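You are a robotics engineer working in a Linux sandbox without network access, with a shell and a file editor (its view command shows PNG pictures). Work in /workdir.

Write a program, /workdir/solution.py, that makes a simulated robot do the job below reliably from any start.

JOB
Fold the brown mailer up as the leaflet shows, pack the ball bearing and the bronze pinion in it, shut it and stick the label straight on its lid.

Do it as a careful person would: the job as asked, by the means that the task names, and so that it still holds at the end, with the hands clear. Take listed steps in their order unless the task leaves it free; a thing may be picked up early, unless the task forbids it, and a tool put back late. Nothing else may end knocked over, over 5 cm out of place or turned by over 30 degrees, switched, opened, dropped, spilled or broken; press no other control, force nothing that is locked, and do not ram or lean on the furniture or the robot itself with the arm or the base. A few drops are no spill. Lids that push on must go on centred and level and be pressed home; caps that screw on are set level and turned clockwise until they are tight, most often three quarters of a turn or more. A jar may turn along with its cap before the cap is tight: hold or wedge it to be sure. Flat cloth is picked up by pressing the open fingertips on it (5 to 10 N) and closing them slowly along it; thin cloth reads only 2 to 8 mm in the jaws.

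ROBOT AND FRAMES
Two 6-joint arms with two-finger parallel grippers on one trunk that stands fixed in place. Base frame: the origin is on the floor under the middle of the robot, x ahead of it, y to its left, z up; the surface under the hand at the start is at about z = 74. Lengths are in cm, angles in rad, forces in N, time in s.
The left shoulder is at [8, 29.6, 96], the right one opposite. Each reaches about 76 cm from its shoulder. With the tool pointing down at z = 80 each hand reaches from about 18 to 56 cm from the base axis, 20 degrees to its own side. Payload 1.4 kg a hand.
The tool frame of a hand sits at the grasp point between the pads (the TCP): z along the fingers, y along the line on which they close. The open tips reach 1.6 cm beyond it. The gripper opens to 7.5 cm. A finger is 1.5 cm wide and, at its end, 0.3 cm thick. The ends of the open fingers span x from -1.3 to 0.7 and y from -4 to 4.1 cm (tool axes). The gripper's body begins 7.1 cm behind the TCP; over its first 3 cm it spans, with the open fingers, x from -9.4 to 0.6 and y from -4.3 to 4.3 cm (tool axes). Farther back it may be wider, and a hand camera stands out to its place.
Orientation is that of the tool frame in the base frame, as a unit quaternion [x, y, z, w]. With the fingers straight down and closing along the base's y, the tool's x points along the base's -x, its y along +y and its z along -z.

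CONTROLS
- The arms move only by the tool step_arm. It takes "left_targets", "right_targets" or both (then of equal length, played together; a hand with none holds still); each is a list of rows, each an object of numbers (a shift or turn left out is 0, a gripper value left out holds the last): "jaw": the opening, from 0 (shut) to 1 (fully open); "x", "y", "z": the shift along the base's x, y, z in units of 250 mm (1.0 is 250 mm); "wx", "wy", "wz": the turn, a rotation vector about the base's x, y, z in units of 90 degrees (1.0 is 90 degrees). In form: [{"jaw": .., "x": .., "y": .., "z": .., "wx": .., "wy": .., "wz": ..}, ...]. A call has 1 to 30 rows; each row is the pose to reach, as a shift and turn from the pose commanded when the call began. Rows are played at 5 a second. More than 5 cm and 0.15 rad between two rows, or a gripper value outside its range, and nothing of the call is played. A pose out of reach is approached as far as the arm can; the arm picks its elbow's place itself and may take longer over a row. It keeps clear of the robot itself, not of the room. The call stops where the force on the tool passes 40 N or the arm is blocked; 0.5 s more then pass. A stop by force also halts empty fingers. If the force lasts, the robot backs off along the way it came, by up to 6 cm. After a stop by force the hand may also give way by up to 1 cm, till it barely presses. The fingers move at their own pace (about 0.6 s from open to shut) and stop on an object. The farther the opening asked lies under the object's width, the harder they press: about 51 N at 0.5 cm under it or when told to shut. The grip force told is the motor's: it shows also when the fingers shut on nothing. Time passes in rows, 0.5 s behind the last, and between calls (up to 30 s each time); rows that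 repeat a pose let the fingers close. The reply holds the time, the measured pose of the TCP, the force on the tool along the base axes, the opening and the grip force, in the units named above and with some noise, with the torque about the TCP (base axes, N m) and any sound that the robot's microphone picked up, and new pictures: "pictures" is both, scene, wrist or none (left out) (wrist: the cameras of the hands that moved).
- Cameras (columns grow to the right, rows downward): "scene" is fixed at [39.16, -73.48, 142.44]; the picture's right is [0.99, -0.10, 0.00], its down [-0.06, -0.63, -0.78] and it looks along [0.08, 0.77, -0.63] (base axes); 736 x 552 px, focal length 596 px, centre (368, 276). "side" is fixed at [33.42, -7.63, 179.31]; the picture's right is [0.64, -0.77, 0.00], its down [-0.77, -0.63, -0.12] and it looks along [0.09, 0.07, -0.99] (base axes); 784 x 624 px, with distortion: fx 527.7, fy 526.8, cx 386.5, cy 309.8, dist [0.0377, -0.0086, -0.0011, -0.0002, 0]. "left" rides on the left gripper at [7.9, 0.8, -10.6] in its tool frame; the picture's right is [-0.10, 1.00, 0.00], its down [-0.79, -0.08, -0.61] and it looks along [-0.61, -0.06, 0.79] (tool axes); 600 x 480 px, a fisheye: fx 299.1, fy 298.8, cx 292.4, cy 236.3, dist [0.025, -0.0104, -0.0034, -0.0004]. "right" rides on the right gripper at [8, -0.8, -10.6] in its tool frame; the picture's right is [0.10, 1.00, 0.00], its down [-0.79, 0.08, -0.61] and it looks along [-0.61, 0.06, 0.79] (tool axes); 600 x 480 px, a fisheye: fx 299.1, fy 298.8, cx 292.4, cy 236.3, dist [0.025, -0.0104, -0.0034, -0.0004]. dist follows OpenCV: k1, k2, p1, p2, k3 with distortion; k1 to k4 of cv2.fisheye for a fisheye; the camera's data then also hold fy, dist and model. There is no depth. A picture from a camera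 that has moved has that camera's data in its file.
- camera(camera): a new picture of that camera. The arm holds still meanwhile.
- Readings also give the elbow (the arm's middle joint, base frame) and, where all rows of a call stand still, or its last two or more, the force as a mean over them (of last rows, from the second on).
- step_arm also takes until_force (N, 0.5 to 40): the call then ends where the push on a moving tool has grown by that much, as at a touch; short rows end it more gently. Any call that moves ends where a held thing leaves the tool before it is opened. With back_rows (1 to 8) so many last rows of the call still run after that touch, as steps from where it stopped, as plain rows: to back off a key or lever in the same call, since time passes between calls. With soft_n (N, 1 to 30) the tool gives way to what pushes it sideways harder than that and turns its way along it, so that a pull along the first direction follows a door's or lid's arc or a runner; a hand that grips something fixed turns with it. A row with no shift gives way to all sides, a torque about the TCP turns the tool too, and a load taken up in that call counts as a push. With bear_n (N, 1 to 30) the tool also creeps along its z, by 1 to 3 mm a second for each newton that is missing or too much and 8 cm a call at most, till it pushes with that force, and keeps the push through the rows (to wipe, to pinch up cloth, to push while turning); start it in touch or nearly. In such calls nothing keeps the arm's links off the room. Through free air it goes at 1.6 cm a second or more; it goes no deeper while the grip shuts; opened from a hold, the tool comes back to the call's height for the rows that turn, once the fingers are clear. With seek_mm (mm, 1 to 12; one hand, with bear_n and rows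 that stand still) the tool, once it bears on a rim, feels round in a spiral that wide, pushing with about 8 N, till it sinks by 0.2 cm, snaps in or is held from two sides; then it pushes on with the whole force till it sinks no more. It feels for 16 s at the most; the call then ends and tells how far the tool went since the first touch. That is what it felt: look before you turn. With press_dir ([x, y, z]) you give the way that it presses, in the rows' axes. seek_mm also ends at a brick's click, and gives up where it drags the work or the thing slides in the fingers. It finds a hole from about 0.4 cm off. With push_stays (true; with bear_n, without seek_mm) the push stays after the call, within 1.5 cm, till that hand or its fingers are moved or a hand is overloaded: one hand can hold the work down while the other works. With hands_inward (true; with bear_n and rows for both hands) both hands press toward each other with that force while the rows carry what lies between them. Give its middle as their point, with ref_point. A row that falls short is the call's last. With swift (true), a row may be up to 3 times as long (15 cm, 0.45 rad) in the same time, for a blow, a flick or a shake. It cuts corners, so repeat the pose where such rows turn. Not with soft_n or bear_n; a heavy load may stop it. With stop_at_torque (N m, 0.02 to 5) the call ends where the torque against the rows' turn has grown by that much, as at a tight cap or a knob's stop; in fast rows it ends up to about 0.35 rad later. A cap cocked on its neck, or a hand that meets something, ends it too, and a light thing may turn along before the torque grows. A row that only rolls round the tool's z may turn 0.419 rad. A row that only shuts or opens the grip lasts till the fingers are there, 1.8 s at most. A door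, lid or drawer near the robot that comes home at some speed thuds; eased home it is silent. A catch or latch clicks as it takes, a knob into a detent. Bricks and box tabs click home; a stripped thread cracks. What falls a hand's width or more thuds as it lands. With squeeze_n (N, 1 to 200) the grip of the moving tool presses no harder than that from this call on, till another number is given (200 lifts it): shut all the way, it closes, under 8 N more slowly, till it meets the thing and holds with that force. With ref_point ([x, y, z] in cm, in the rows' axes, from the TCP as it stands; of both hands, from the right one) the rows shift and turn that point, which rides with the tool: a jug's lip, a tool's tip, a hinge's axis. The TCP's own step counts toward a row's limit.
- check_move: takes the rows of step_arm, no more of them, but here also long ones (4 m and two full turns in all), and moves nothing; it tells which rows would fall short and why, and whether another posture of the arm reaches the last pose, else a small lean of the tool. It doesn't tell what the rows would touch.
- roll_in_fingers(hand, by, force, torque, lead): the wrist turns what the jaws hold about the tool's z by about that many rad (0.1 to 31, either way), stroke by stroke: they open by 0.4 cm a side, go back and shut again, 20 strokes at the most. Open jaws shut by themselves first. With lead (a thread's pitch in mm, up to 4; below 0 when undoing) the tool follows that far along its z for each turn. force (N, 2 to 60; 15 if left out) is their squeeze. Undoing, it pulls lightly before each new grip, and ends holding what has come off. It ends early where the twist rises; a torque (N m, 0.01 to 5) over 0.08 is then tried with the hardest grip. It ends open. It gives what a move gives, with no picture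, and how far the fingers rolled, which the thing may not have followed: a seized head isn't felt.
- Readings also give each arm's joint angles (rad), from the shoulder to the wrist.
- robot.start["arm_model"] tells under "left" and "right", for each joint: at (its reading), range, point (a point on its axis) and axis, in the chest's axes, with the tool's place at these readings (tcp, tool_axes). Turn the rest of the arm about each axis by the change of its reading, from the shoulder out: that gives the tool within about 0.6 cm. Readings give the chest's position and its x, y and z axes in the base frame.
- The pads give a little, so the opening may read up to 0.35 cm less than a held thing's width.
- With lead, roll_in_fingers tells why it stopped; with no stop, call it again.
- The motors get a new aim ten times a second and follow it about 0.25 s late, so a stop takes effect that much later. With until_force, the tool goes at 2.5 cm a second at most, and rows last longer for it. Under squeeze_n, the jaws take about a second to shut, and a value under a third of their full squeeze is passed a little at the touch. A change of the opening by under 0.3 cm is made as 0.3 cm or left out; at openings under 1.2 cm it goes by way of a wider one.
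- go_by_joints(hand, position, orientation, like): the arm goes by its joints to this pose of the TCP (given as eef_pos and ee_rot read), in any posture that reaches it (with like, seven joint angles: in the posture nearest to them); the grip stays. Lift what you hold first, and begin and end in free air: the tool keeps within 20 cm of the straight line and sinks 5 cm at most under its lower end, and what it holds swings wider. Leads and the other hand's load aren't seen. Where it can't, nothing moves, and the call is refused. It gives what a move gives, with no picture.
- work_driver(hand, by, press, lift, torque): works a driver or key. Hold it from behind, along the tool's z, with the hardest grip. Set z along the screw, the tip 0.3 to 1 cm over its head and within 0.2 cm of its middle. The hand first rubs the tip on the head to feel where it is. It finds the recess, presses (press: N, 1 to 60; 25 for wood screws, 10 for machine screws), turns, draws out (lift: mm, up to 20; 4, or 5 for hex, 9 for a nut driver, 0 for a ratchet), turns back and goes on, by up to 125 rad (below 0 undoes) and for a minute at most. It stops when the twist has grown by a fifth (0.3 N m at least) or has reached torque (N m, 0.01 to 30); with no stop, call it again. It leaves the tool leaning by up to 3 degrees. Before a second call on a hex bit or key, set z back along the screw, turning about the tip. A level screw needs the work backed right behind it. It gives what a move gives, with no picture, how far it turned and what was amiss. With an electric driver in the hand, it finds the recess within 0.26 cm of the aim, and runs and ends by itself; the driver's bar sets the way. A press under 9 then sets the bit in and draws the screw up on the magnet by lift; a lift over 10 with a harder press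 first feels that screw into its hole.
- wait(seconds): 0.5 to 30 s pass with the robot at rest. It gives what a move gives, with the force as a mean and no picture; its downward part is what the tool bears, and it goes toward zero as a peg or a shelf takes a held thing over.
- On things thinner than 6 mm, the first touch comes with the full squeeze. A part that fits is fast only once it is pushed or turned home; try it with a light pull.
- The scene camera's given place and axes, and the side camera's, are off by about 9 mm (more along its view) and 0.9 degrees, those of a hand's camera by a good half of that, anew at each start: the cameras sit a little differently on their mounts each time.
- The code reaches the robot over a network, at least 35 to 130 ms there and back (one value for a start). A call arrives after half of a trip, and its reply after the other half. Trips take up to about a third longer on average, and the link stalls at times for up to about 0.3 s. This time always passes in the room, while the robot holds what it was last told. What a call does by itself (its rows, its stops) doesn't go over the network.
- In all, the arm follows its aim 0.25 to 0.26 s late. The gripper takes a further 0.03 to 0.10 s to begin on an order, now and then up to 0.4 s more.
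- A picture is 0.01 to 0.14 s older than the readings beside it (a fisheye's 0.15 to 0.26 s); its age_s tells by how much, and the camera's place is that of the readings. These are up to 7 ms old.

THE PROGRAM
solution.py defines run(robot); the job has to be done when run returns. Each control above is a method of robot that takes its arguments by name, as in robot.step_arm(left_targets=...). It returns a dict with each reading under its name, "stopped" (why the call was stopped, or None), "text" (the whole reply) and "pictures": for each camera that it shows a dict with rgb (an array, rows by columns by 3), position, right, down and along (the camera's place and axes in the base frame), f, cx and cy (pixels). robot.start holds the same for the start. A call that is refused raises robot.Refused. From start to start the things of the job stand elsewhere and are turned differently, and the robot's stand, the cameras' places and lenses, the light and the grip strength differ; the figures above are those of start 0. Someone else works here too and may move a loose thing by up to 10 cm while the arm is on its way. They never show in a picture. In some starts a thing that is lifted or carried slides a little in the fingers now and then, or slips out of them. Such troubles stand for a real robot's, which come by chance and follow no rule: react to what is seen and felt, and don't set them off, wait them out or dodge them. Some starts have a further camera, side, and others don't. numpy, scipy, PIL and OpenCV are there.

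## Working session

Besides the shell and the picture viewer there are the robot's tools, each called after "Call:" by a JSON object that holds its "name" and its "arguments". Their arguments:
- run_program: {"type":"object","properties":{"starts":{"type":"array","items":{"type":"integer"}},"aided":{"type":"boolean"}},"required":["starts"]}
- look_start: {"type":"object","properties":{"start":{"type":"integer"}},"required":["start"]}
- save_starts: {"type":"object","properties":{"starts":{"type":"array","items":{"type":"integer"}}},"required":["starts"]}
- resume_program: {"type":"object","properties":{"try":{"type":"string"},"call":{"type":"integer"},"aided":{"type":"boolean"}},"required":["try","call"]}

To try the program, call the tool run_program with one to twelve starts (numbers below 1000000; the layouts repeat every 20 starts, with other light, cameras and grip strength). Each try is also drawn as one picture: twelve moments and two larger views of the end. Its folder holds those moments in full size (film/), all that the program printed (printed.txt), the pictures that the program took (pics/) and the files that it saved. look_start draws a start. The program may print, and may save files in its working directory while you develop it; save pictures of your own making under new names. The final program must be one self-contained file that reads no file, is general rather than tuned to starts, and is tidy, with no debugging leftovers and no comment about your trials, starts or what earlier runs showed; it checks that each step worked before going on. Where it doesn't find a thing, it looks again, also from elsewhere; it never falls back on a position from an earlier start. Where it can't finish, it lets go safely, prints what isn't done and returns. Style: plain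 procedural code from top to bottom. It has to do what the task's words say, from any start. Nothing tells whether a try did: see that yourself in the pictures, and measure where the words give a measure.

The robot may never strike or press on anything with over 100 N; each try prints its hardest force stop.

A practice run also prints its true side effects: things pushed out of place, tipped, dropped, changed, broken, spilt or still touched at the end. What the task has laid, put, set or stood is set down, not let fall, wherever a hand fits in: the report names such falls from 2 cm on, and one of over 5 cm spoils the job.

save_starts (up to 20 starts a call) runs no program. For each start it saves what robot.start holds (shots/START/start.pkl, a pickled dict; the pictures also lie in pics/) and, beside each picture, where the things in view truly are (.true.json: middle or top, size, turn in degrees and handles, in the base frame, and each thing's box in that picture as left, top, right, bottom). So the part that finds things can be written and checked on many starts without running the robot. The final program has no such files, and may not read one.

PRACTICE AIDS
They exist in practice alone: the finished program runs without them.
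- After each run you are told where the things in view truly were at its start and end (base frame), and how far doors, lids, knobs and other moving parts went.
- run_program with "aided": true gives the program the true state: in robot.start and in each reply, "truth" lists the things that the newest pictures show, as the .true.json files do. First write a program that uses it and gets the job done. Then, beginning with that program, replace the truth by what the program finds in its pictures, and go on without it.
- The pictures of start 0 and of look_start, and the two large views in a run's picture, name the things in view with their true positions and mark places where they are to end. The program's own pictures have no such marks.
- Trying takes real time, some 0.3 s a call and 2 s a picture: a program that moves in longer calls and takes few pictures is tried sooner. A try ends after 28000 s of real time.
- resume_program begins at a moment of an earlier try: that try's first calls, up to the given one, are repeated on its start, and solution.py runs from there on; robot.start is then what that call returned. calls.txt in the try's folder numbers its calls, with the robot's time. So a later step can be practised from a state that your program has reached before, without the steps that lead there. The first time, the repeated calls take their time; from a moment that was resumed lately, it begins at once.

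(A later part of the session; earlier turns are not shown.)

```bash
cd /workdir; sed -n 330,760p solution.py
```

```text
    return points @ frame[0][:, :2].T + frame[1]


# ---------------------------------------------------------------- pictures

def tints(rgb):
    """How much redder and how much yellower each pixel is than the green table top."""
    r, g, b = np.moveaxis(np.log(np.float32(rgb) + 6), -1, 0)
    table = (r - g < -0.07) & (g - b > 0.08) & (rgb[..., 1] > 60)
    return [tint - (np.median(tint[table]) if table.any() else usual) for tint, usual in ((r - g, -.18), (g - b, .26))]


def lightness(view):
    return np.log(np.float32(view['rgb']).mean(2) + 6)


def make_view(picture):
    """A picture with its camera and with masks of the table top and of brown card."""
    view = {key: picture.get(key) for key in ('f', 'cx', 'cy', 'dist', 'model')}
    view['fy'] = picture.get('fy') or picture['f']
    view['p'] = np.array(picture['position'], float)
    view['R'] = Rotation.from_matrix(np.array([picture[key] for key in ('right', 'down', 'along')]).T).as_matrix()
    rgb = view['rgb'] = cv2.GaussianBlur(np.uint8(picture['rgb']), (0, 0), 0.8)
    red, yellow = tints(rgb)
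    view['table'] = (red < 0.11) & (yellow > -0.12) & (rgb[..., 1] > 30)
    view['card'] = (red > 0.28) & (red < 0.75) & (yellow > -0.02)
    return view


def project(view, points):
    x, y, z = np.moveaxis((points - view['p']) @ view['R'], -1, 0)
    k = view['dist']
    if view['model'] == 'fisheye':
        r = np.maximum(np.hypot(x, y), 1e-9)
        t = np.arctan2(r, z)
        s = np.minimum(t, 1.2) ** 2
        scale = t * (1 + s * (k[0] + s * (k[1] + s * (k[2] + s * k[3])))) / r
        x, y = x * scale, y * scale
    else:
        x, y = x / z, y / z
        if k is not None:
            s = np.minimum(x * x + y * y, 2)
            scale = 1 + s * (k[0] + s * (k[1] + s * k[4]))
            x, y = (x * scale + 2 * k[2] * x * y + k[3] * (s + 2 * x * x),
                    y * scale + 2 * k[3] * x * y + k[2] * (s + 2 * y * y))
    return np.stack([view['cx'] + view['f'] * x, view['cy'] + view['fy'] * y], -1)


def sample(image, pixels):
    pixels = np.asarray(pixels, 'f4')
    values = cv2.remap(np.asarray(image, 'f4'), pixels.reshape(len(pixels), -1, 2), None, cv2.INTER_LINEAR)
    return values.reshape(pixels.shape[:-1] + image.shape[2:])


def silhouette(view, placed):
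    mask = np.zeros(view['card'].shape, np.uint8)
    for name, frame in placed.items():
        for side in (-0.5, 0.5):
            pixels = project(view, place(frame, RIMS[name]) + side * CARD * frame[0][:, 2])
            cv2.fillPoly(mask, [np.int32(pixels * 16)], 1, shift=4)
    return mask.astype('f4')


def slopes(view, points, normals):
    """How far each point's image moves along its normal per cm that the point moves."""
    moved = project(view, points[:, None] + 0.01 * np.eye(3)) - project(view, points)[:, None]
    return (moved * normals[:, None]).sum(-1) / 0.01


def strongest(response, offsets, reach, least):
    """For each row of responses, the offset of the best peak near zero, and whether there is one."""
    weighed = response * np.exp(-0.5 * (offsets / reach) ** 2)
    rows, best = np.arange(len(response)), np.clip(weighed.argmax(1), 1, len(offsets) - 2)
    before, peak, after = (response[rows, best + i] for i in (-1, 0, 1))
    shift = np.clip(0.5 * (before - after) / np.minimum(before - 2 * peak + after, -1e-6), -1, 1)
    return offsets[best] + shift * (offsets[1] - offsets[0]), weighed[rows, best] > least


def card_edges(view, placed, reach):
    """Matches the mailer's silhouette with edges between card and table, up to reach pixels away.

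    Returns the matched points, their panels, their slopes and how far outward each edge lies.
    """
    owner = np.repeat(np.arange(len(RIMS)), [len(rim) for rim in RIMS.values()])
    a = np.concatenate([place(placed[name], rim) for name, rim in RIMS.items()])
    b = np.concatenate([place(placed[name], np.roll(rim, -1, 0)) for name, rim in RIMS.items()])
    faces = np.array([frame[0][:, 2] for frame in placed.values()])[owner]
    points, along = (a + b) / 2, project(view, b) - project(view, a)
    length = np.linalg.norm(along, axis=1)
    normals = along[:, ::-1] * [1, -1] / np.maximum(length, 1e-9)[:, None]
    mask, pixels = silhouette(view, placed), project(view, points)
    gap = np.abs((slopes(view, points, normals) * faces).sum(1))[:, None] * CARD / 2 + 1.6
    ahead, behind = (sample(mask, pixels + side * gap * normals) for side in (1, -1))
    normals *= np.sign(behind - ahead)[:, None]
    points += faces * np.sign((slopes(view, points, normals) * faces).sum(1))[:, None] * CARD / 2
    keep = (np.minimum(ahead, behind) < 0.3) & (np.maximum(ahead, behind) > 0.7) & (length > 0.3)
    if not keep.any():
        return points[keep], owner[keep], points[keep], length[keep]
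    points, normals, owner = points[keep], normals[keep], owner[keep]
    offsets = np.arange(-reach - 5, reach + 5.1, 0.5)
    line = project(view, points)[:, None] + offsets[:, None] * normals[:, None]
    rgb, card, table = (sample(view[key], line) for key in ('rgb', 'card', 'table'))
    warm = rgb[..., 0] - rgb[..., 1]
    response = (warm[:, 4:-8] - warm[:, 8:-4]) * (card[:, :-12] > 0.3) * (table[:, 12:] > 0.3)
    errors, found = strongest(response, offsets[6:-6], reach, 7)
    return points[found], owner[found], slopes(view, points, normals)[found], errors[found]


def robust_step(jacobian, errors, scale, prior, pull=0):
    """A least-squares step that ignores outliers; also its information matrix and the weights."""
    step = np.zeros(jacobian.shape[1])
    for widen in (4, 3, 2, 1, 1, 1):
        weights = 1 / (1 + ((errors - jacobian @ step) / (scale * widen)) ** 2) ** 2
        information = (jacobian.T * weights) @ jacobian
        step = np.linalg.solve(information + prior, (jacobian.T * weights) @ errors + pull)
    return step, information, weights


def align(view, placed, reaches):
    """Moves the view's camera till the mailer's outline fits; returns how well that fixes the camera."""
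    for reach in reaches:
        points, _, slope, errors = card_edges(view, placed, reach)
        jacobian = -np.c_[slope, np.cross(points - view['p'], slope)]
        step, information, weights = robust_step(jacobian, errors, max(reach / 4, 0.8),
                                                 np.diag([1, 1, 1, 100, 100, 100]) * reach)
        view['p'], view['R'] = view['p'] + step[:3], matrix(step[3:]) @ view['R']
    return information, weights.sum()


def scan(score, cloud, pose, rounds):
    """The level pose near the given one at which a cloud of points scores best, and that score."""
    for shift, count, angle, turns in rounds:
        grid = np.mgrid[-count:count + 1, -count:count + 1, 0:1].reshape(3, -1).T * shift + [pose[0], pose[1], 0]
        best = []
        for yaw in pose[2] + np.arange(-turns, turns + 1) * angle:
            scores = score(grid[:, None] + cloud @ rz(yaw).T)
            best.append((scores.max(), *grid[scores.argmax(), :2], yaw))
        top, *pose = max(best)
    return np.array(pose), top


def search(views, box, folds, rounds):
    """The pose near box at which the mailer covers the most card and the least table."""
    def score(points):
        return sum(sample(merit, project(view, points)).mean(1) for view, merit in zip(views, merits))

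    merits = [np.float32(0.5 * view['card'] - view['table']) for view in views]
    placed = frames((0, 0, 0), folds)
    return scan(score, np.concatenate([place(placed[name], face) for name, face in FACES.items()]), box, rounds)[0]


# ---------------------------------------------------------------- calibration and tracking

def wrist_camera(view, model, errors):
    """Where a hand's camera truly was, given the arm's corrected model and its errors."""
    tcp, R = forward(ARM[view['k']]['nominal'], view['q'])[:2]
    real_tcp, real_R = forward(model, view['q'] - view['way'] * PLAY)[:2]
    return (real_tcp + real_R @ (R.T @ (view['told'][0] - tcp) + errors[12:15]),
            real_R @ matrix(np.radians(errors[15:])) @ R.T @ view['told'][1])


def put_camera(view):
    if 'k' in view:
        view['p'], view['R'] = wrist_camera(view, ARM[view['k']]['real'], ARM[view['k']]['errors'])
    elif view['name'] in STATE['cameras']:
        view['p'], view['R'] = STATE['cameras'][view['name']]


def look(camera):
    """A new view from a fixed camera, given by its name, or from a hand's, given by its side."""
    name = HAND.get(camera, camera)
    view = dict(make_view(STATE['robot'].camera(camera=name)['pictures'][name]), name=name)
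    if camera in HAND:
        view.update(k=camera, q=joints(camera), way=ARM[camera]['way'], told=(view['p'], view['R']))
    put_camera(view)
    return view


def box_motion(box, other):
    """The turn and shift that carry things from one box pose to another."""
    R = rz(other[2] - box[2])
    return R, np.r_[other[:2], 0] - R @ np.r_[box[:2], 0]


def fit_arms(views, box):
    """Finds the arms' errors, and the blank's pose, that explain where the views were taken."""
    def residuals(x):
        errors = {1: x[3:21], -1: x[21:]}
        models = {k: corrected(ARM[k]['nominal'], errors[k]) for k in HAND}
        R, t = box_motion(box, x[:3])
        parts = [(errors[k] - ERROR_MEAN) / ERROR_SPREAD for k in HAND]
        for view in views:
            p, axes = wrist_camera(view, models[view['k']], errors[view['k']])
            parts.append(view['trust'] @ np.r_[R @ view['p'] + t - p, rotvec(R @ view['R'] @ axes.T)])
        return np.concatenate(parts)

    fit = least_squares(residuals, np.r_[box, ARM[1]['errors'], ARM[-1]['errors']], loss='soft_l1', f_scale=2,
                        max_nfev=15, ftol=1e-4)
    for k, errors in ((1, fit.x[3:21]), (-1, fit.x[21:])):
        ARM[k].update(errors=errors, real=corrected(ARM[k]['nominal'], errors))
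    return fit.x[:3], np.median(np.abs(fit.fun))


def align_afresh(view, box, reaches):
    R, t = box_motion(search([view], box, {}, [(1.5, 4, 4, 3), (.5, 2, 1.5, 2)]), box)
    view['p'], view['R'] = R @ view['p'] + t, R @ view['R']
    return align(view, frames(box, {}), reaches)


def calibrate(wrist_views, fixed_views, box):
    """Uses the flat blank as a target for the arms and all cameras; returns whether it all agrees."""
    for attempt in range(3):
        for view in wrist_views:
            put_camera(view)
            information, view['matches'] = (align(view, frames(box, {}), (12, 8, 5, 3, 2, 2)) if attempt else
                                            align_afresh(view, box, (30, 24, 18, 12, 8, 5, 3)))
            scatter = np.linalg.inv(information + 1e-3 * np.eye(6)) + np.diag([1e-3] * 3 + [1e-6] * 3)
            view['trust'] = np.linalg.cholesky(np.linalg.inv(scatter)).T
        box, misfit = fit_arms([view for view in wrist_views if view['matches'] > 30], box)
    STATE['box'] = box
    for view in fixed_views:
        if align_afresh(view, box, (12, 8, 5, 3, 2, 2))[1] > 60:
            STATE['cameras'][view['name']] = view['p'], view['R']
    return misfit < 2 and 'scene' in STATE['cameras']


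def hinge(placed, name):
    """A point on a panel's hinge, the hinge's axis, and which panels turn with it."""
    parent, point, axis, _ = PANELS[name]
    R, t = placed[parent]
    carried = {name}
    for other, panel in PANELS.items():
        if panel[0] in carried:
            carried.add(other)
    return R @ point + t, R @ axis, np.array([other in carried for other in PANELS])


def fit_box(views, box, folds):
    """Fits the box's pose and the given folds to the views; also tells how many edge points agree."""
    x = expected = np.r_[box, list(folds.values())]
    spread = np.r_[3, 3, 10, [4] * len(folds), [0.1] * 3 * len(views)]
    for reach in (1.6, 1.1, 0.7, 0.45, 0.3):
        placed = frames(x[:3], dict(zip(folds, x[3:])))
        hinges = [(placed['base'][1], [0, 0, 1], np.ones(len(PANELS)))] + [hinge(placed, name) for name in folds]
        jacobians, misses = [], []
        for index, view in enumerate(views):
            pixels = max(2, round(reach * view['f'] / np.linalg.norm(view['p'] - placed['base'][1])))
            points, owner, slope, errors = card_edges(view, placed, pixels)
            turns = [np.radians(np.cross(points - origin, slope) @ axis) * carried[owner]
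                     for origin, axis, carried in hinges]
            own_shift = np.kron(np.eye(len(views))[index], slope)
            jacobians.append(np.c_[slope[:, :2], np.transpose(turns), own_shift] / max(pixels / 4, 0.8))
            misses.append(errors / max(pixels / 4, 0.8))
        pull = np.r_[expected - x, np.zeros(3 * len(views))] / spread ** 2
        step, _, weights = robust_step(np.vstack(jacobians), np.concatenate(misses), 1, np.diag(spread ** -2.0), pull)
        x = x + step[:len(x)]
    return x[:3], dict(zip(folds, x[3:])), weights.sum()


def locate(folds=None):
    """Finds the mailer anew with all cameras, expecting these newly made folds."""
    STATE['folds'].update(folds or {})
    views = STATE['views'] = [look(camera) for camera in (*STATE['cameras'], 1, -1)]
    guesses = [STATE['box'], search(views[:-2], STATE['box'], STATE['folds'], [(2, 6, 8, 3), (.7, 2, 3, 2)])]
    box, angles, matches = max((fit_box(views, guess, STATE['folds']) for guess in guesses), key=lambda fit: fit[2])
    require(matches > 100, 'the mailer is not to be seen')
    STATE.update(box=box, angles=angles)


def coverage(view, placed):
    """How much more card than table (cm2) a view shows within the mailer's outline."""
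    pixels = (silhouette(view, placed) * (np.int8(view['card']) - view['table'])).sum()
    return pixels * (np.linalg.norm(view['p'] - placed['base'][1]) / view['f']) ** 2


def rim_contrast(view, placed, name):
    """The share of a panel's free rim along which a view shows an edge."""
    origin, axis, _ = hinge(placed, name)
    rim = place(placed[name], RIMS[name])
    free = np.linalg.norm(np.cross(rim - origin, axis), axis=1) > 1
    a, b = project(view, rim[free]), project(view, np.roll(rim, -1, 0)[free])
    normals = (b - a)[:, ::-1] * [1, -1] / (np.linalg.norm(b - a, axis=1)[:, None] + 1e-9)
    offsets = np.arange(-3, 4)[:, None] * max(1, 0.12 * view['f'] / np.linalg.norm(view['p'] - rim.mean(0)))
    line = sample(view['light'], (a + b)[:, None] / 2 + offsets * normals[:, None])
    return np.tanh(np.abs(cv2.blur(line[:, 2:] - line[:, :-2], (1, 3))).max(1) / 0.15).mean()


def seen_fold(name, before, wanted):
    """The angle of a fold that the last views bear out best; the wanted one has the benefit of the doubt."""
    def likeness(angle):
        placed = frames(STATE['box'], {**STATE['angles'], name: angle})
        return (sum(coverage(view, placed) for view in views) / 125 + 0.2 * (angle > wanted - 13)
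                + np.mean([rim_contrast(view, placed, name) for view in close]))

    views = STATE['views']
    close = [dict(view, light=lightness(view)) for view in [v for v in views if v['name'] in name] or views[-2:]]
    return max(np.arange(wanted + 9, before - 3, -3), key=likeness)


def confirm(folds):
    """Finds the mailer anew and checks that these folds were made and stayed."""
    before = {name: min(STATE['folds'].get(name, 0), wanted - 15) for name, wanted in folds.items()}
    locate(folds)
    seen = {name: seen_fold(name, before[name], wanted) for name, wanted in folds.items()}
    short = {name: angle for name, angle in seen.items() if angle < folds[name] - 13}
    STATE['folds'].update(short)
    require(not short, f"the {' and the '.join(short)} did not stay folded")


def table_edge(views):
    """The x at which the table begins, from the views that look down on its near edge."""
    x = np.arange(18, 36, 0.1)
    grid = np.stack(np.meshgrid(x, np.arange(-18, 24.0), TABLE), -1)[:, :, 0]
    rises = []
    for view in views:
        pixels = project(view, grid)
        top = sample(view['table'], pixels)
        off = (1 - top - sample(view['card'], pixels)) * (sample(view['rgb'][..., 1], pixels) > 30)
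        rises.append((top[:, 6:] * off[:, :-6]).sum(0) * (view['p'][0] > x[3:-3] + 3))
    return x[3:-3][np.convolve(np.sum(rises, 0), np.hanning(9), 'same').argmax()]


# ---------------------------------------------------------------- finding the parts and the label

BOARD = TABLE + 1.2
FEEDER = TABLE + 7.5
LABEL_HELD = (2.6, 0, 0)
PARTS = {'ball bearing': dict(diameter=5.2, height=1.6, weight=1.3, rings=(1.4, 1.9, 2.4), red=(0.08, 0.36)),
         'bronze pinion': dict(diameter=5.5, height=1.7, weight=2.7, rings=(1.0, 0.55, 2.0), red=(0.52, 1.5))}
CIRCLE = np.array([(*cs(angle), 0) for angle in range(0, 360, 30)])


def see_part(name, view, near, reach):
    """A part's centre, known by its colour and by a dark ring between two light ones; or None."""
    part, light, red = PARTS[name], lightness(view), tints(view['rgb'])[0]
    tint = (red > part['red'][0]) & (red < part['red'][1])

    def score(points):
        pixels = project(view, points).reshape(len(points), 3, -1, 2)
        first, dark, second = np.moveaxis(sample(light, pixels), 1, 0)
        return np.tanh((np.minimum(first, second) - dark) / 0.6).mean(1) * sample(tint, pixels).mean((1, 2))

    for floor in (BOARD, TABLE):
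        cloud = np.concatenate([CIRCLE * radius for radius in part['rings']]) + [0, 0, floor + part['height']]
        pose, best = scan(score, cloud, (*near[:2], 0), [(0.25, reach * 4, 0, 0), (0.05, 5, 0, 0)])
        if sample(view['table'], project(view, 3.6 * CIRCLE + [*pose[:2], floor])).mean() < 0.6:
            break
    return np.array([*pose[:2], floor + part['height'] / 2]) if best > 0.25 else None


def label_rim(margin):
    """Points along the label's edges, so far outside them."""
    ends = [(side * (3.8 + margin), v, 0) for side in (1, -1) for v in np.linspace(-2.3, 2.3, 6)]
    return np.array(ends + [(u, side * (2.85 + margin), 0) for side in (1, -1) for u in np.linspace(-3.2, 3.2, 8)])


def fit_label(views, plane, pose, reach, turns):
    """The white label's pose near the given one within a plane (its axes and origin), and how well it fits."""
    blues = [np.log(np.float32(view['rgb'][..., 2]) + 6) for view in views]

    def score(points):
        rims = [np.split(sample(blue, project(view, points @ plane[0].T + plane[1])), 2, 1)
                for view, blue in zip(views, blues)]
        return sum(np.tanh((inside - outside) / 0.4).mean(1) for inside, outside in rims)

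    for margin, rounds in ((0.35, [(0.4, int(reach / 0.4), 6, turns)]), (0.12, [(.12, 4, 1.5, 4), (.04, 3, .4, 4)])):
        pose, best = scan(score, np.r_[label_rim(-margin), label_rim(margin)], pose, rounds)
    return pose, best


def see_label(view, near, z, reach):
    """The centre and the heading of the label that lies level at this height; or None."""
    pose, best = fit_label([view], (np.eye(3), (0, 0, z)), near, reach, 9)
    return (np.array([*pose[:2], z]), pose[2]) if best > 0.4 else None


def label_in_hand(azimuth, pitch):
    """The label's pose in the right jaws, from the fingertips: ahead, to the left and turned; or None."""
    views, tip = [STATE['views'][0], STATE['views'][-2]], tip_now(-1)[0]
    pose, best = max((fit_label(views, (rz(azimuth) @ ry(pitch + droop), tip), LABEL_HELD, 2, 6)
                      for droop in range(-4, 17, 2)), key=lambda fit: fit[1])
    return pose if best > 0.45 else None


# ---------------------------------------------------------------- folding

PRESSER = aimed(-90, 38, -90)
FRONT_GRIP = astride(87, 38)
EAR_GRIP = aimed(0, 32)
WALL_GRIP = aimed(0, 25)
EARS = np.array([0.7, 9, 1.3])
WALL = np.array([-1, 9, 2.5])


def down(force):
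    return np.array([0, 0, -force])


def both(path, **options):
    move(path(1), path(-1), **options)


def touch(k, point, R, force):
    """A hand's way gently down onto a surface, to press on it there."""
    return ([spot(k, np.add(point, (0, 0, up)), R) for up in (2.4, 0.9, 0.4, 0.2)]
            + [spot(k, point, R, force=down(share)) for share in (1, 3, force)])


def holds_card(k):
    return 0.08 < reading(k, 'width') < 0.45


def parked(k):
    side = [[1, 0, 0], [0, k, 0], [0, 0, 1]]
    return goal(k, (35, 2 + 28 * k, TABLE + 20), side @ aimed(-20, 15) @ side, 1)


def find_blank():
    """The flat blank's rough pose, and the fixed cameras' views that show it."""
    views = [look(name) for name in ('scene', 'side') if name in STATE['robot'].start['pictures']]
    return search(views, WORKPLACE, {}, [(2.5, 8, 10, 8), (.8, 3, 3, 3), (.3, 2, 1, 2)]), views


def survey():
    """Finds the blank and looks at it from the arms' working postures, to calibrate on it."""
    postures = [
        ((-2, 8, 16), aimed(-20, 20)), ((0, 9, 5), WALL_GRIP), ((2.5, 9, 6), aimed(0, 50)),
        ((6, 8, 13), aimed(-10, 65)), ((8, 8, 13), aimed(-50, 60)), ((4, 8, 12), aimed(-90, 58)),
        ((-2, 14, 11), rx(-45) @ WALL_GRIP), ((0, 2, 8), aimed(-40, 25)), ((2, 8, 6), aimed(-40, 50, -45)),
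        ((1.3, 1.5, 6), PRESSER), ((20, 7, 10), aimed(-76, 54, -75)), ((2, 2, 14), aimed(-118, 32, -78)),
        ((0, 11, 6), aimed(-75, 20, -75)), ((-2, 8, 14), aimed(-30, 20)), ((-6, 4, 7), FRONT_GRIP),
```

```bash
cd /workdir; sed -n 760,1110p solution.py
```

```text
        ((0, 11, 6), aimed(-75, 20, -75)), ((-2, 8, 14), aimed(-30, 20)), ((-6, 4, 7), FRONT_GRIP),
        ((-10, 4.5, 7), astride(60)), ((-3, 3, 9), astride(42, 35)), ((4, 3, 16), astride(108, 58)),
        ((6, 0, 19), astride(90, 38)), ((13, 0, 13), astride(12, 36)), ((0, 2, 10), astride(28)),
        ((6, 10, 12), rz(-50) @ astride(28)), ((6, 10, 12), rz(-50) @ astride(50)), ((-2, 8, 16), aimed(-20, 20))]
    STATE.update(box=WORKPLACE, cameras={}, folds={})
    both(parked)
    before, views = find_blank()[0], []
    for k in HAND:
        for point, R in postures:
            move(spot(k, point, R, 1), hold=1)
            views.append(look(k))
        move(parked(k))
    box, fixed_views = find_blank()
    require(np.all(np.abs(box - before) < [1, 1, 3.5]), 'the mailer was moved meanwhile')
    require(calibrate(views, fixed_views, box), 'the flat mailer is not to be made out')
    STATE['edge'] = table_edge(views)


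def drag_to_edge():
    """Slides the blank under two fingertips till its front wall overhangs the table's edge."""
    target, R, press = np.array([STATE['edge'] + 9.3, 4, 0]), aimed(-75, 20, -75), 9
    for friction in (0.55, 0.48, 0.36, 0.48, 0.3, 0.55):
        both(lambda k: spot(k, (0, 11, 5), R))
        locate()
        if np.all(np.abs(STATE['box'] - target) < [0.5, 1, 2.5]):
            return
        both(lambda k: [spot(k, (0, 11, 5), R)] + touch(k, (0, 11, 0), R, press), hold=1)
        starts = {k: spot(k, (0, 11, 0), R) for k in HAND}
        STATE['box'] = target

        def slide(k):
            end = spot(k, (0, 11, 0), R)
            way = end['tip'] - starts[k]['tip']
            force = friction * press * way / np.linalg.norm(way) + down(press)
            return [goal(k, point['tip'], point['R'], force=force) for point in (starts[k], end)]

        both(slide, step=0.6, hold=1)
        both(lambda k: spot(k, (0, 11, 0), R))
    raise RuntimeError('the blank does not slide to the edge')


def let_up(u, v, height, R=PRESSER):
    return [spot(-1, (u, v, 0.3), R), spot(-1, (u, v, height), R)]


def under_front(u, z=-1.5):
    return spot(1, (u, 4.5, z), astride(60), 1, -1)


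def get_under_front(u):
    """The right hand holds the blank down at u, and a left finger goes under its overhanging edge."""
    move(under_front(-12.6, 8), [spot(-1, (u, 1.5, z), PRESSER) for z in (9, 2.5)])
    move(touch(-1, (u, 1.5, 0.1), PRESSER, 26))
    move([under_front(-12.6), under_front(-11.2)])


def crease_back():
    """Lifts the blank by its front edge against the held back wall, so that the lid stays off the table."""
    def lift(angle, effort=1):
        c, s = cs(angle)
        force = effort * np.interp(angle, [0, 8], [1.5, 2]) * np.array([s, 0, c]) + 1.3 * np.array([c, 0, -s])
        return spot(1, (5.9 - 17.7 * c, 4.5, 17.7 * s) + 2 * astride(60)[:, 2], astride(60), 1, -1, force)

    drag_to_edge()
    get_under_front(9.5)
    move([lift(angle) for angle in range(0, 56, 5)], hold=1)
    move([lift(angle, 0.3) for angle in range(50, -1, -5)] + [under_front(-11.4)], hold=1)
    move([under_front(-13), under_front(-13, 8)], let_up(9.5, 1.5, 9))
    move([spot(-1, (1.3, 1.5, 6), PRESSER)] + touch(-1, (1.3, 1.5, 0.1), PRESSER, 6), hold=1)
    confirm({'back': 15})


def fold_front():
    """Folds the front wall over flat, from where it springs back to upright."""
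    def sweep(angle, effort=1):
        c, s = cs(angle)
        R = astride(np.interp(angle, [60, 120], [60, 80]), np.interp(angle, [20, 55], [0, 28]))
        push = np.interp(angle, [0, 10, 60, 120], [3, 5, 5.5, 4.5]) * np.array([s, 0, c])
        inward = np.interp(angle, [0, 40, 90, 130, 180], [2, 0, 0, 2, 0]) * np.array([c, 0, -s])
        point = ((-5.9 - 6.1 * c, 4.5, 6.1 * s) + astride(60)[:, 2] * (1.8 - angle / 120) if angle < 60 else
                 (-5.9 - 4.8 * c - 0.3 * s, 4.5, 4.8 * s + 0.15 - 0.3 * c))
        return spot(1, point, R, 1, -1, effort * (push + inward))

    get_under_front(1.3)
    move([sweep(angle) for angle in range(0, 181, 5)])
    move(sweep(180, 3.5), hold=3)
    move([sweep(angle, 0) for angle in range(170, 69, -10)] + [spot(1, (-9, 4.5, 9), astride(85, 25))])
    move(spot(1, (-5, 12, 14), astride(80, 25)), let_up(1.3, 1.5, 10))
    STATE['folds'].update({'left front ear': -38, 'right front ear': -38})
    confirm({'front': 87})


def fold_back():
    """Raises the back wall by the lid and overbends it, while the right hand holds its side flap."""
    def sweep(angle, effort=1, radius=None, slide=0, offset=0):
        c, s = cs(angle)
        normal, outward = np.array([-s, 0, c]), np.array([c, 0, s])
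        R = aimed(*blend(angle, [13, 45, 75, 100, 112, 148, 160],
                         [(-66, 56, -75), (-76, 54, -75), (-88, 44, -72), (-105, 34, -72), (-118, 32, -78),
                          (-125, 22, -80), (-120, 15, -80)]))
        r, v, depth, gap = ((radius, np.interp(radius, [5, 15], [-2, 2]), 0, 0.4) if radius else
                            blend(angle, [75, 95, 120], [(19.3, 7.7, 2.2, .8), (18.5, 5, 0, .5), (15, 2, 0, .4)]))
        force = (normal - slide * outward) * effort * np.interp(angle, [10, 30, 130, 160], [10, 22, 28, 45]) / r
        return spot(1, (5.9, v, 0.15) + r * outward + depth * R[:, 2] - gap * normal + offset, R, force=force)

    holder = aimed(-45, 25, -25)
    move([spot(1, (-2, 14, 14), aimed(-40, 30, 20)), sweep(13, 0, offset=(0, 4, 5))],
         spot(-1, (1, 19, 9), holder))
    move(sweep(13, 0, offset=(0, 4, -1.4)), touch(-1, (1, 19, 0.1), holder, 25))
    move(sweep(13, 0, offset=(0, 0, -1.4)), step=0.8)
    move([sweep(angle) for angle in range(15, 121, 5)])
    move([sweep(122, 1, radius, 0.6) for radius in np.arange(14.5, 4.4, -1)], hold=1)
    move([sweep(angle, 1, 4.5) for angle in range(125, 163, 3)])
    move(sweep(164, 2.5, 4.5), hold=2)
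    move([sweep(angle, 0.3, 4.5) for angle in range(155, 119, -5)]
         + [sweep(angle, 0, radius) for angle, radius in ((115, 8), (110, 12), (100, 16), (90, 18))]
         + [sweep(80, 0), sweep(75, 0), spot(1, (11, 12, 20), aimed(-80, 35, -70))])
    move(let_up(1, 19, 8, holder))
    STATE['folds'].update({'left back ear': -17, 'right back ear': -17})
    confirm({'back': 85})


def on_front(k, z=3, jaw=0, force=0):
    return spot(k, (-6.1, 4, z), FRONT_GRIP, jaw, force=down(force))


def hold_front(k):
    move([spot(k, (-4, 14, 13), aimed(-10, 20, 50), 0.6), on_front(k, 9, 0.6), on_front(k, 3, 0.6)])
    move(on_front(k), hold=4)
    move(on_front(k, force=12))
    require(holds_card(k), 'the front wall is not in the jaws')


def release_front(k):
    move(on_front(k))
    move(on_front(k, 3, 0.5), hold=3)
    move([spot(k, (-6.1, 7.5, 8.5), FRONT_GRIP, 0.5), spot(k, (-4, 16, 14), FRONT_GRIP, 0.5)])


def fold_back_ear(k):
    def sweep(angle, effort=1):
        c, s = cs(angle)
        R = aimed(*blend(angle, [-30, 0, 30, 55, 80, 105, 135, 163],
                         [(-110, 35, -85), (-88, 42, -70), (-70, 50, -60), (-55, 50, -55), (-40, 50, -45),
                          (-25, 50, -30), (-25, 50, -30), (-12, 48, -25)]))
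        force = np.array([-c, -s, 0]) * effort * np.interp(angle, [-30, 30, 160], [0, 1.4, 2.3])
        return spot(k, (6.05 - 3.8 * s + 0.5 * c, 9 + 3.8 * c + 0.5 * s, 1.6), R, force=force)

    move([spot(k, point, aimed(-105, 30, -85)) for point in ((11, 16, 12), (11.5, 13, 1.6))])
    move([sweep(angle) for angle in range(-30, 61, 10)])
    move([sweep(angle) for angle in (*range(70, 161, 10), 164)], hold=1)
    move([sweep(angle, 0) for angle in range(150, 89, -15)]
         + [spot(k, (1, 9.5, 7.5), aimed(-35, 45, -35)), spot(k, (-2, 12, 10), aimed(-40, 35, -20))])


def fold_front_ear(k):
    """One finger sweeps the ear round, and then the jaws squeeze it flat on the front wall."""
    R = astride(88, 35)

    def sweep(u, v, force=(0, 0, 0)):
        return spot(k, (u, v, 3.2), R, max(0, u + 7.7) / 7.5, 1, force)

    move([spot(k, (-10.5, 10, 9), R), sweep(-10.5, 10)])
    move([sweep(-9, 11, (1, 1, 0)), sweep(-7, 12, (1.5, 0, 0)), sweep(-5, 12, (1.5, 0, 0)),
          sweep(-3.3, 11.3, (1, -1, 0)), sweep(-2.7, 9.5, (0, -1.5, 0)), sweep(-2.7, 6, (-0.5, -1.5, 0))],
         step=0.7, hold=1)
    move([sweep(-4.5, 6), spot(k, (-5.55, 6, 3.2), R, 0.19)], step=0.5, hold=3)
    move([sweep(-4.5, 6), sweep(-2.7, 6), sweep(-2.7, 9), sweep(-2.7, 11)], step=1, hold=1)
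    move([spot(k, (-2.7, 11, 9), R, 0.65, 1), spot(k, (-4, 16, 14), FRONT_GRIP, 0.6)])


def fold_ears(k):
    """Folds in both ears of one side while the other hand holds the front wall."""
    hold_front(-k)
    fold_back_ear(k)
    fold_front_ear(k)
    release_front(-k)
    STATE['folds']['back'] = 71
    confirm({f'{HAND[k]} back ear': 87, f'{HAND[k]} front ear': 87})


def hold_ears():
    """The left hand turns the back wall upright by its ear, and the right one grips its own two ears together."""
    def on_ear(angle, jaw=0, effort=0, above=0):
        point = ry(90 - angle) @ [-3, 0, 3.3 + above] + [5.9, 9.1, 0.15]
        return spot(1, point, aimed(0, angle - 42), jaw, 0, down(2 * effort), (0, -28 * effort, 0))

    angle, clear = min(STATE['angles']['back'], 86), spot(1, (-1, 11, 11), aimed(0, 30), 0.5)
    hold_front(-1)
    move([clear, on_ear(angle, 0.5, above=4), on_ear(angle, 0.5)])
    move(on_ear(angle), hold=4, squeeze_n=200)
    move([on_ear(angle + 2, 0, 1), on_ear(94, 0, 1)], step=0.3, hold=2)
    move(on_ear(88, 0, 0.4))
    release_front(-1)
    move([spot(-1, point, EAR_GRIP, 0.5) for point in ((-1, 9.2, 9), EARS)])
    move(spot(-1, EARS, EAR_GRIP), hold=5, squeeze_n=200)
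    move(on_ear(88, 0.5), hold=3)
    move([on_ear(88, 0.5, above=4), clear])
    require(0.08 < reading(-1, 'width') < 0.8, 'the ears are not in the jaws')
    locate({'back': 86})
    require(STATE['angles']['back'] > 83, 'the back wall does not stand upright')


def leaning(lean):
    return rx(-lean) @ WALL_GRIP


def wall_place(k):
    return np.array([STATE['edge'] + 10.2, 7 - 3.5 * k, 0])


def rolling(k, angle):
    """A way point where one finger bends the raised wall's upper half inward; the other stays outside."""
    (c, s), (half_c, half_s), r = cs(angle), cs(angle / 2), np.interp(angle, [20, 70], [3.6, 4.5])
    point = np.array([-1.5, 9.33 - 0.67 * half_s - r * s + 0.25 * c, 6.25 + 0.67 * half_c + r * c + 0.25 * s])
    lean = np.interp(angle, [0, 60, 110, 155], [45, 30, 22, 7])
    width = (np.interp(angle, [0, 40, 70, 100], [9.5, 10.6, 10.6, 9.5]) - point[1]) / cs(lean)[0]
    force = blend(angle, range(0, 181, 30), [(0, -3.4, 0), (0, -3.4, -2), (0, -2.2, -3.2), (0, -1.5, -4),
                                             (0, -2, -3.3), (0, -3, -2), (0, -3, 0)])
    return spot(k, point, leaning(lean), max(0, width) / 7.5, -1, force)


def raise_wall(k, held, grip):
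    """The far hand holds and tips the box; a fingertip goes under a side wall, raises it and bends it in."""
    def rise(angle):
        c, s = cs(angle)
        r, depth, gap = blend(angle, [45, 75], [(12.7, 2, 0.9), (10.1, 0, 0.45)])
        normal = np.array([0, -s, c])
        point = -1.5, 9.33 + r * c, 0.4 + r * s
        return spot(k, point + depth * leaning(45)[:, 2] - gap * normal, leaning(45),
                    force=normal * np.interp(angle, [0, 90], [8, 19]) / r)

    move(spot(-k, held + [0, 0, 1], grip))
    STATE['box'] = wall_place(k)
    move([spot(k, (-1.5, 24, 12), leaning(30)), spot(k, (-1.5, 25, 1.2), leaning(45))],
         spot(-k, held + [0, 0, 1.3], rx(-6) @ grip))
    move(spot(k, (-1.5, 20.3, 1), leaning(45)))
    move([rise(angle) for angle in (12, 15, 20)], spot(-k, held + [0, 0, 0.9], grip))
    move([rise(angle) for angle in range(25, 91, 5)], hold=1)
    move(spot(-k, held + [0, 0, 0.2], grip), hold=1)
    confirm({f'{HAND[k]} outer wall': 85})
    STATE['box'] = wall_place(k)
    move([rolling(k, angle) for angle in range(0, 91, 6)], hold=1)
    require(shortfall(k) < 1.4, 'the finger slipped off the wall')


def roll_wall(k):
    """The finger rolls the wall on over the ears, and the jaws squeeze it."""
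    move([rolling(k, angle) for angle in range(95, 156, 5)], hold=1)
    STATE['sounds'] = ''
    move(spot(k, (-1.5, 7.9, 0.5), leaning(4), 0.42, force=down(5)), step=0.5, hold=2)
    move(spot(k, (-1.5, 8.6, 0.5), WALL_GRIP, force=down(1)), hold=4, squeeze_n=200)
    locate({f'{HAND[k]} {name}': angle for name, angle in (('outer wall', 90), ('wall top', 75), ('inner wall', 105))})


def latch_wall(k):
    """Presses the rolled wall down with the palm while the jaws hold it lightly, till its tabs click."""
    R = aimed(0, 50)

    def palm(z, jaw, force):
        return spot(k, (4, 8.9, z), R, jaw, 0, down(force), np.cross(R @ [0.5, 0, -8.3], down(force)))

    move(spot(k, (-1.5, 8.9, 0.8), WALL_GRIP, 0.19), hold=2)
    move([spot(k, (0.5, 8.9, 2), aimed(0, 35), 0.19), palm(2.6, 0.19, 0), palm(2.1, 0.19, 1)], hold=1)
    for width in (0.9, 0.84, 0.96, 0.87):
        move(palm(2.1, width / 7.5, 1), hold=3)
        for force in (6, 11, 16, 21):
            move(palm(1.7, width / 7.5, force), hold=1)
        move(palm(1.7, 0.19, force), hold=3)
        move(palm(2.1, 0.19, 1))
        if STATE['sounds'].count('click') >= 2:
            break
        locate()
        move(palm(2.8, 0.22, 0), hold=1)
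    move(palm(2.6, 0.25, 0))
    require('click' in STATE['sounds'], 'the tabs do not click')
    folds = {'wall top': 90, 'inner wall': 89, 'front ear': 90, 'back ear': 90}
    locate({'back': 88, 'front': 88, **{f'{HAND[k]} {name}': angle for name, angle in folds.items()}})


def above_wall(k):
    return [spot(k, (-1, 9, 9), WALL_GRIP, 0.3), spot(k, (-3, 16, 13), WALL_GRIP, 0.3)]


def grip_wall(k):
    move(spot(k, WALL, WALL_GRIP, 0.3))
    move(spot(k, WALL, WALL_GRIP), hold=4, squeeze_n=200)
    require(0.6 < reading(k, 'width') < 1.1, 'the side wall is not in the jaws')


def raise_left_wall():
    hold_ears()
    raise_wall(1, EARS, EAR_GRIP)


def fold_left_wall():
    roll_wall(1)
    latch_wall(1)
    move(spot(1, WALL, WALL_GRIP, 0.3), spot(-1, EARS, EAR_GRIP, 0.3), hold=3)
    both(above_wall)
    locate()


def raise_right_wall():
    move(above_wall(1)[::-1])
    grip_wall(1)
    locate()
    raise_wall(-1, WALL, WALL_GRIP)


def fold_right_wall():
    """Rolls and latches the wall, then carries the box from the table's edge to where it is packed."""
    roll_wall(-1)
    latch_wall(-1)
    grip_wall(-1)
    lifted = WALL + [0, 0, 0.7]
    both(lambda k: spot(k, lifted, WALL_GRIP))
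    STATE['box'] = PACKING_PLACE
    both(lambda k: [spot(k, lifted, WALL_GRIP), spot(k, WALL, WALL_GRIP, force=down(1))], step=1.5, hold=1)
    both(lambda k: spot(k, WALL, WALL_GRIP, 0.3), hold=2)
    both(lambda k: above_wall(k)[:1] + [spot(k, (-6, 20, 15), WALL_GRIP, 1)])
    locate()


# ---------------------------------------------------------------- packing and shutting

def slide_box(target):
    """Slides the box to a new pose, clamped between the two hands."""
    R = aimed(-40, 35, -40)

    def clamp(k, v, z=2.5, force=0):
        return spot(k, (0, v, z), R, force=(0, -force, 0))

    both(lambda k: [clamp(k, 15, 12), clamp(k, 11.5), clamp(k, 9.6), clamp(k, 9.6, force=4)], step=2, hold=1)
    start, paths = STATE['box'], {1: [], -1: []}
    for part in np.linspace(0.1, 1, 10):
        STATE['box'] = start + (target - start) * part
        for k in HAND:
            paths[k].append(clamp(k, 9.6, force=4))
    both(paths.get, hold=1)
    both(lambda k: [clamp(k, 9.6), clamp(k, 11.5), clamp(k, 15, 12)], step=2)
    locate()


def centre_box():
    if np.any(np.abs(STATE['box'] - PACKING_PLACE) > [2, 3, 10]):
        slide_box(PACKING_PLACE)


def find_part(name):
    """Looks for a part in the box, on its board, and then round about."""
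```

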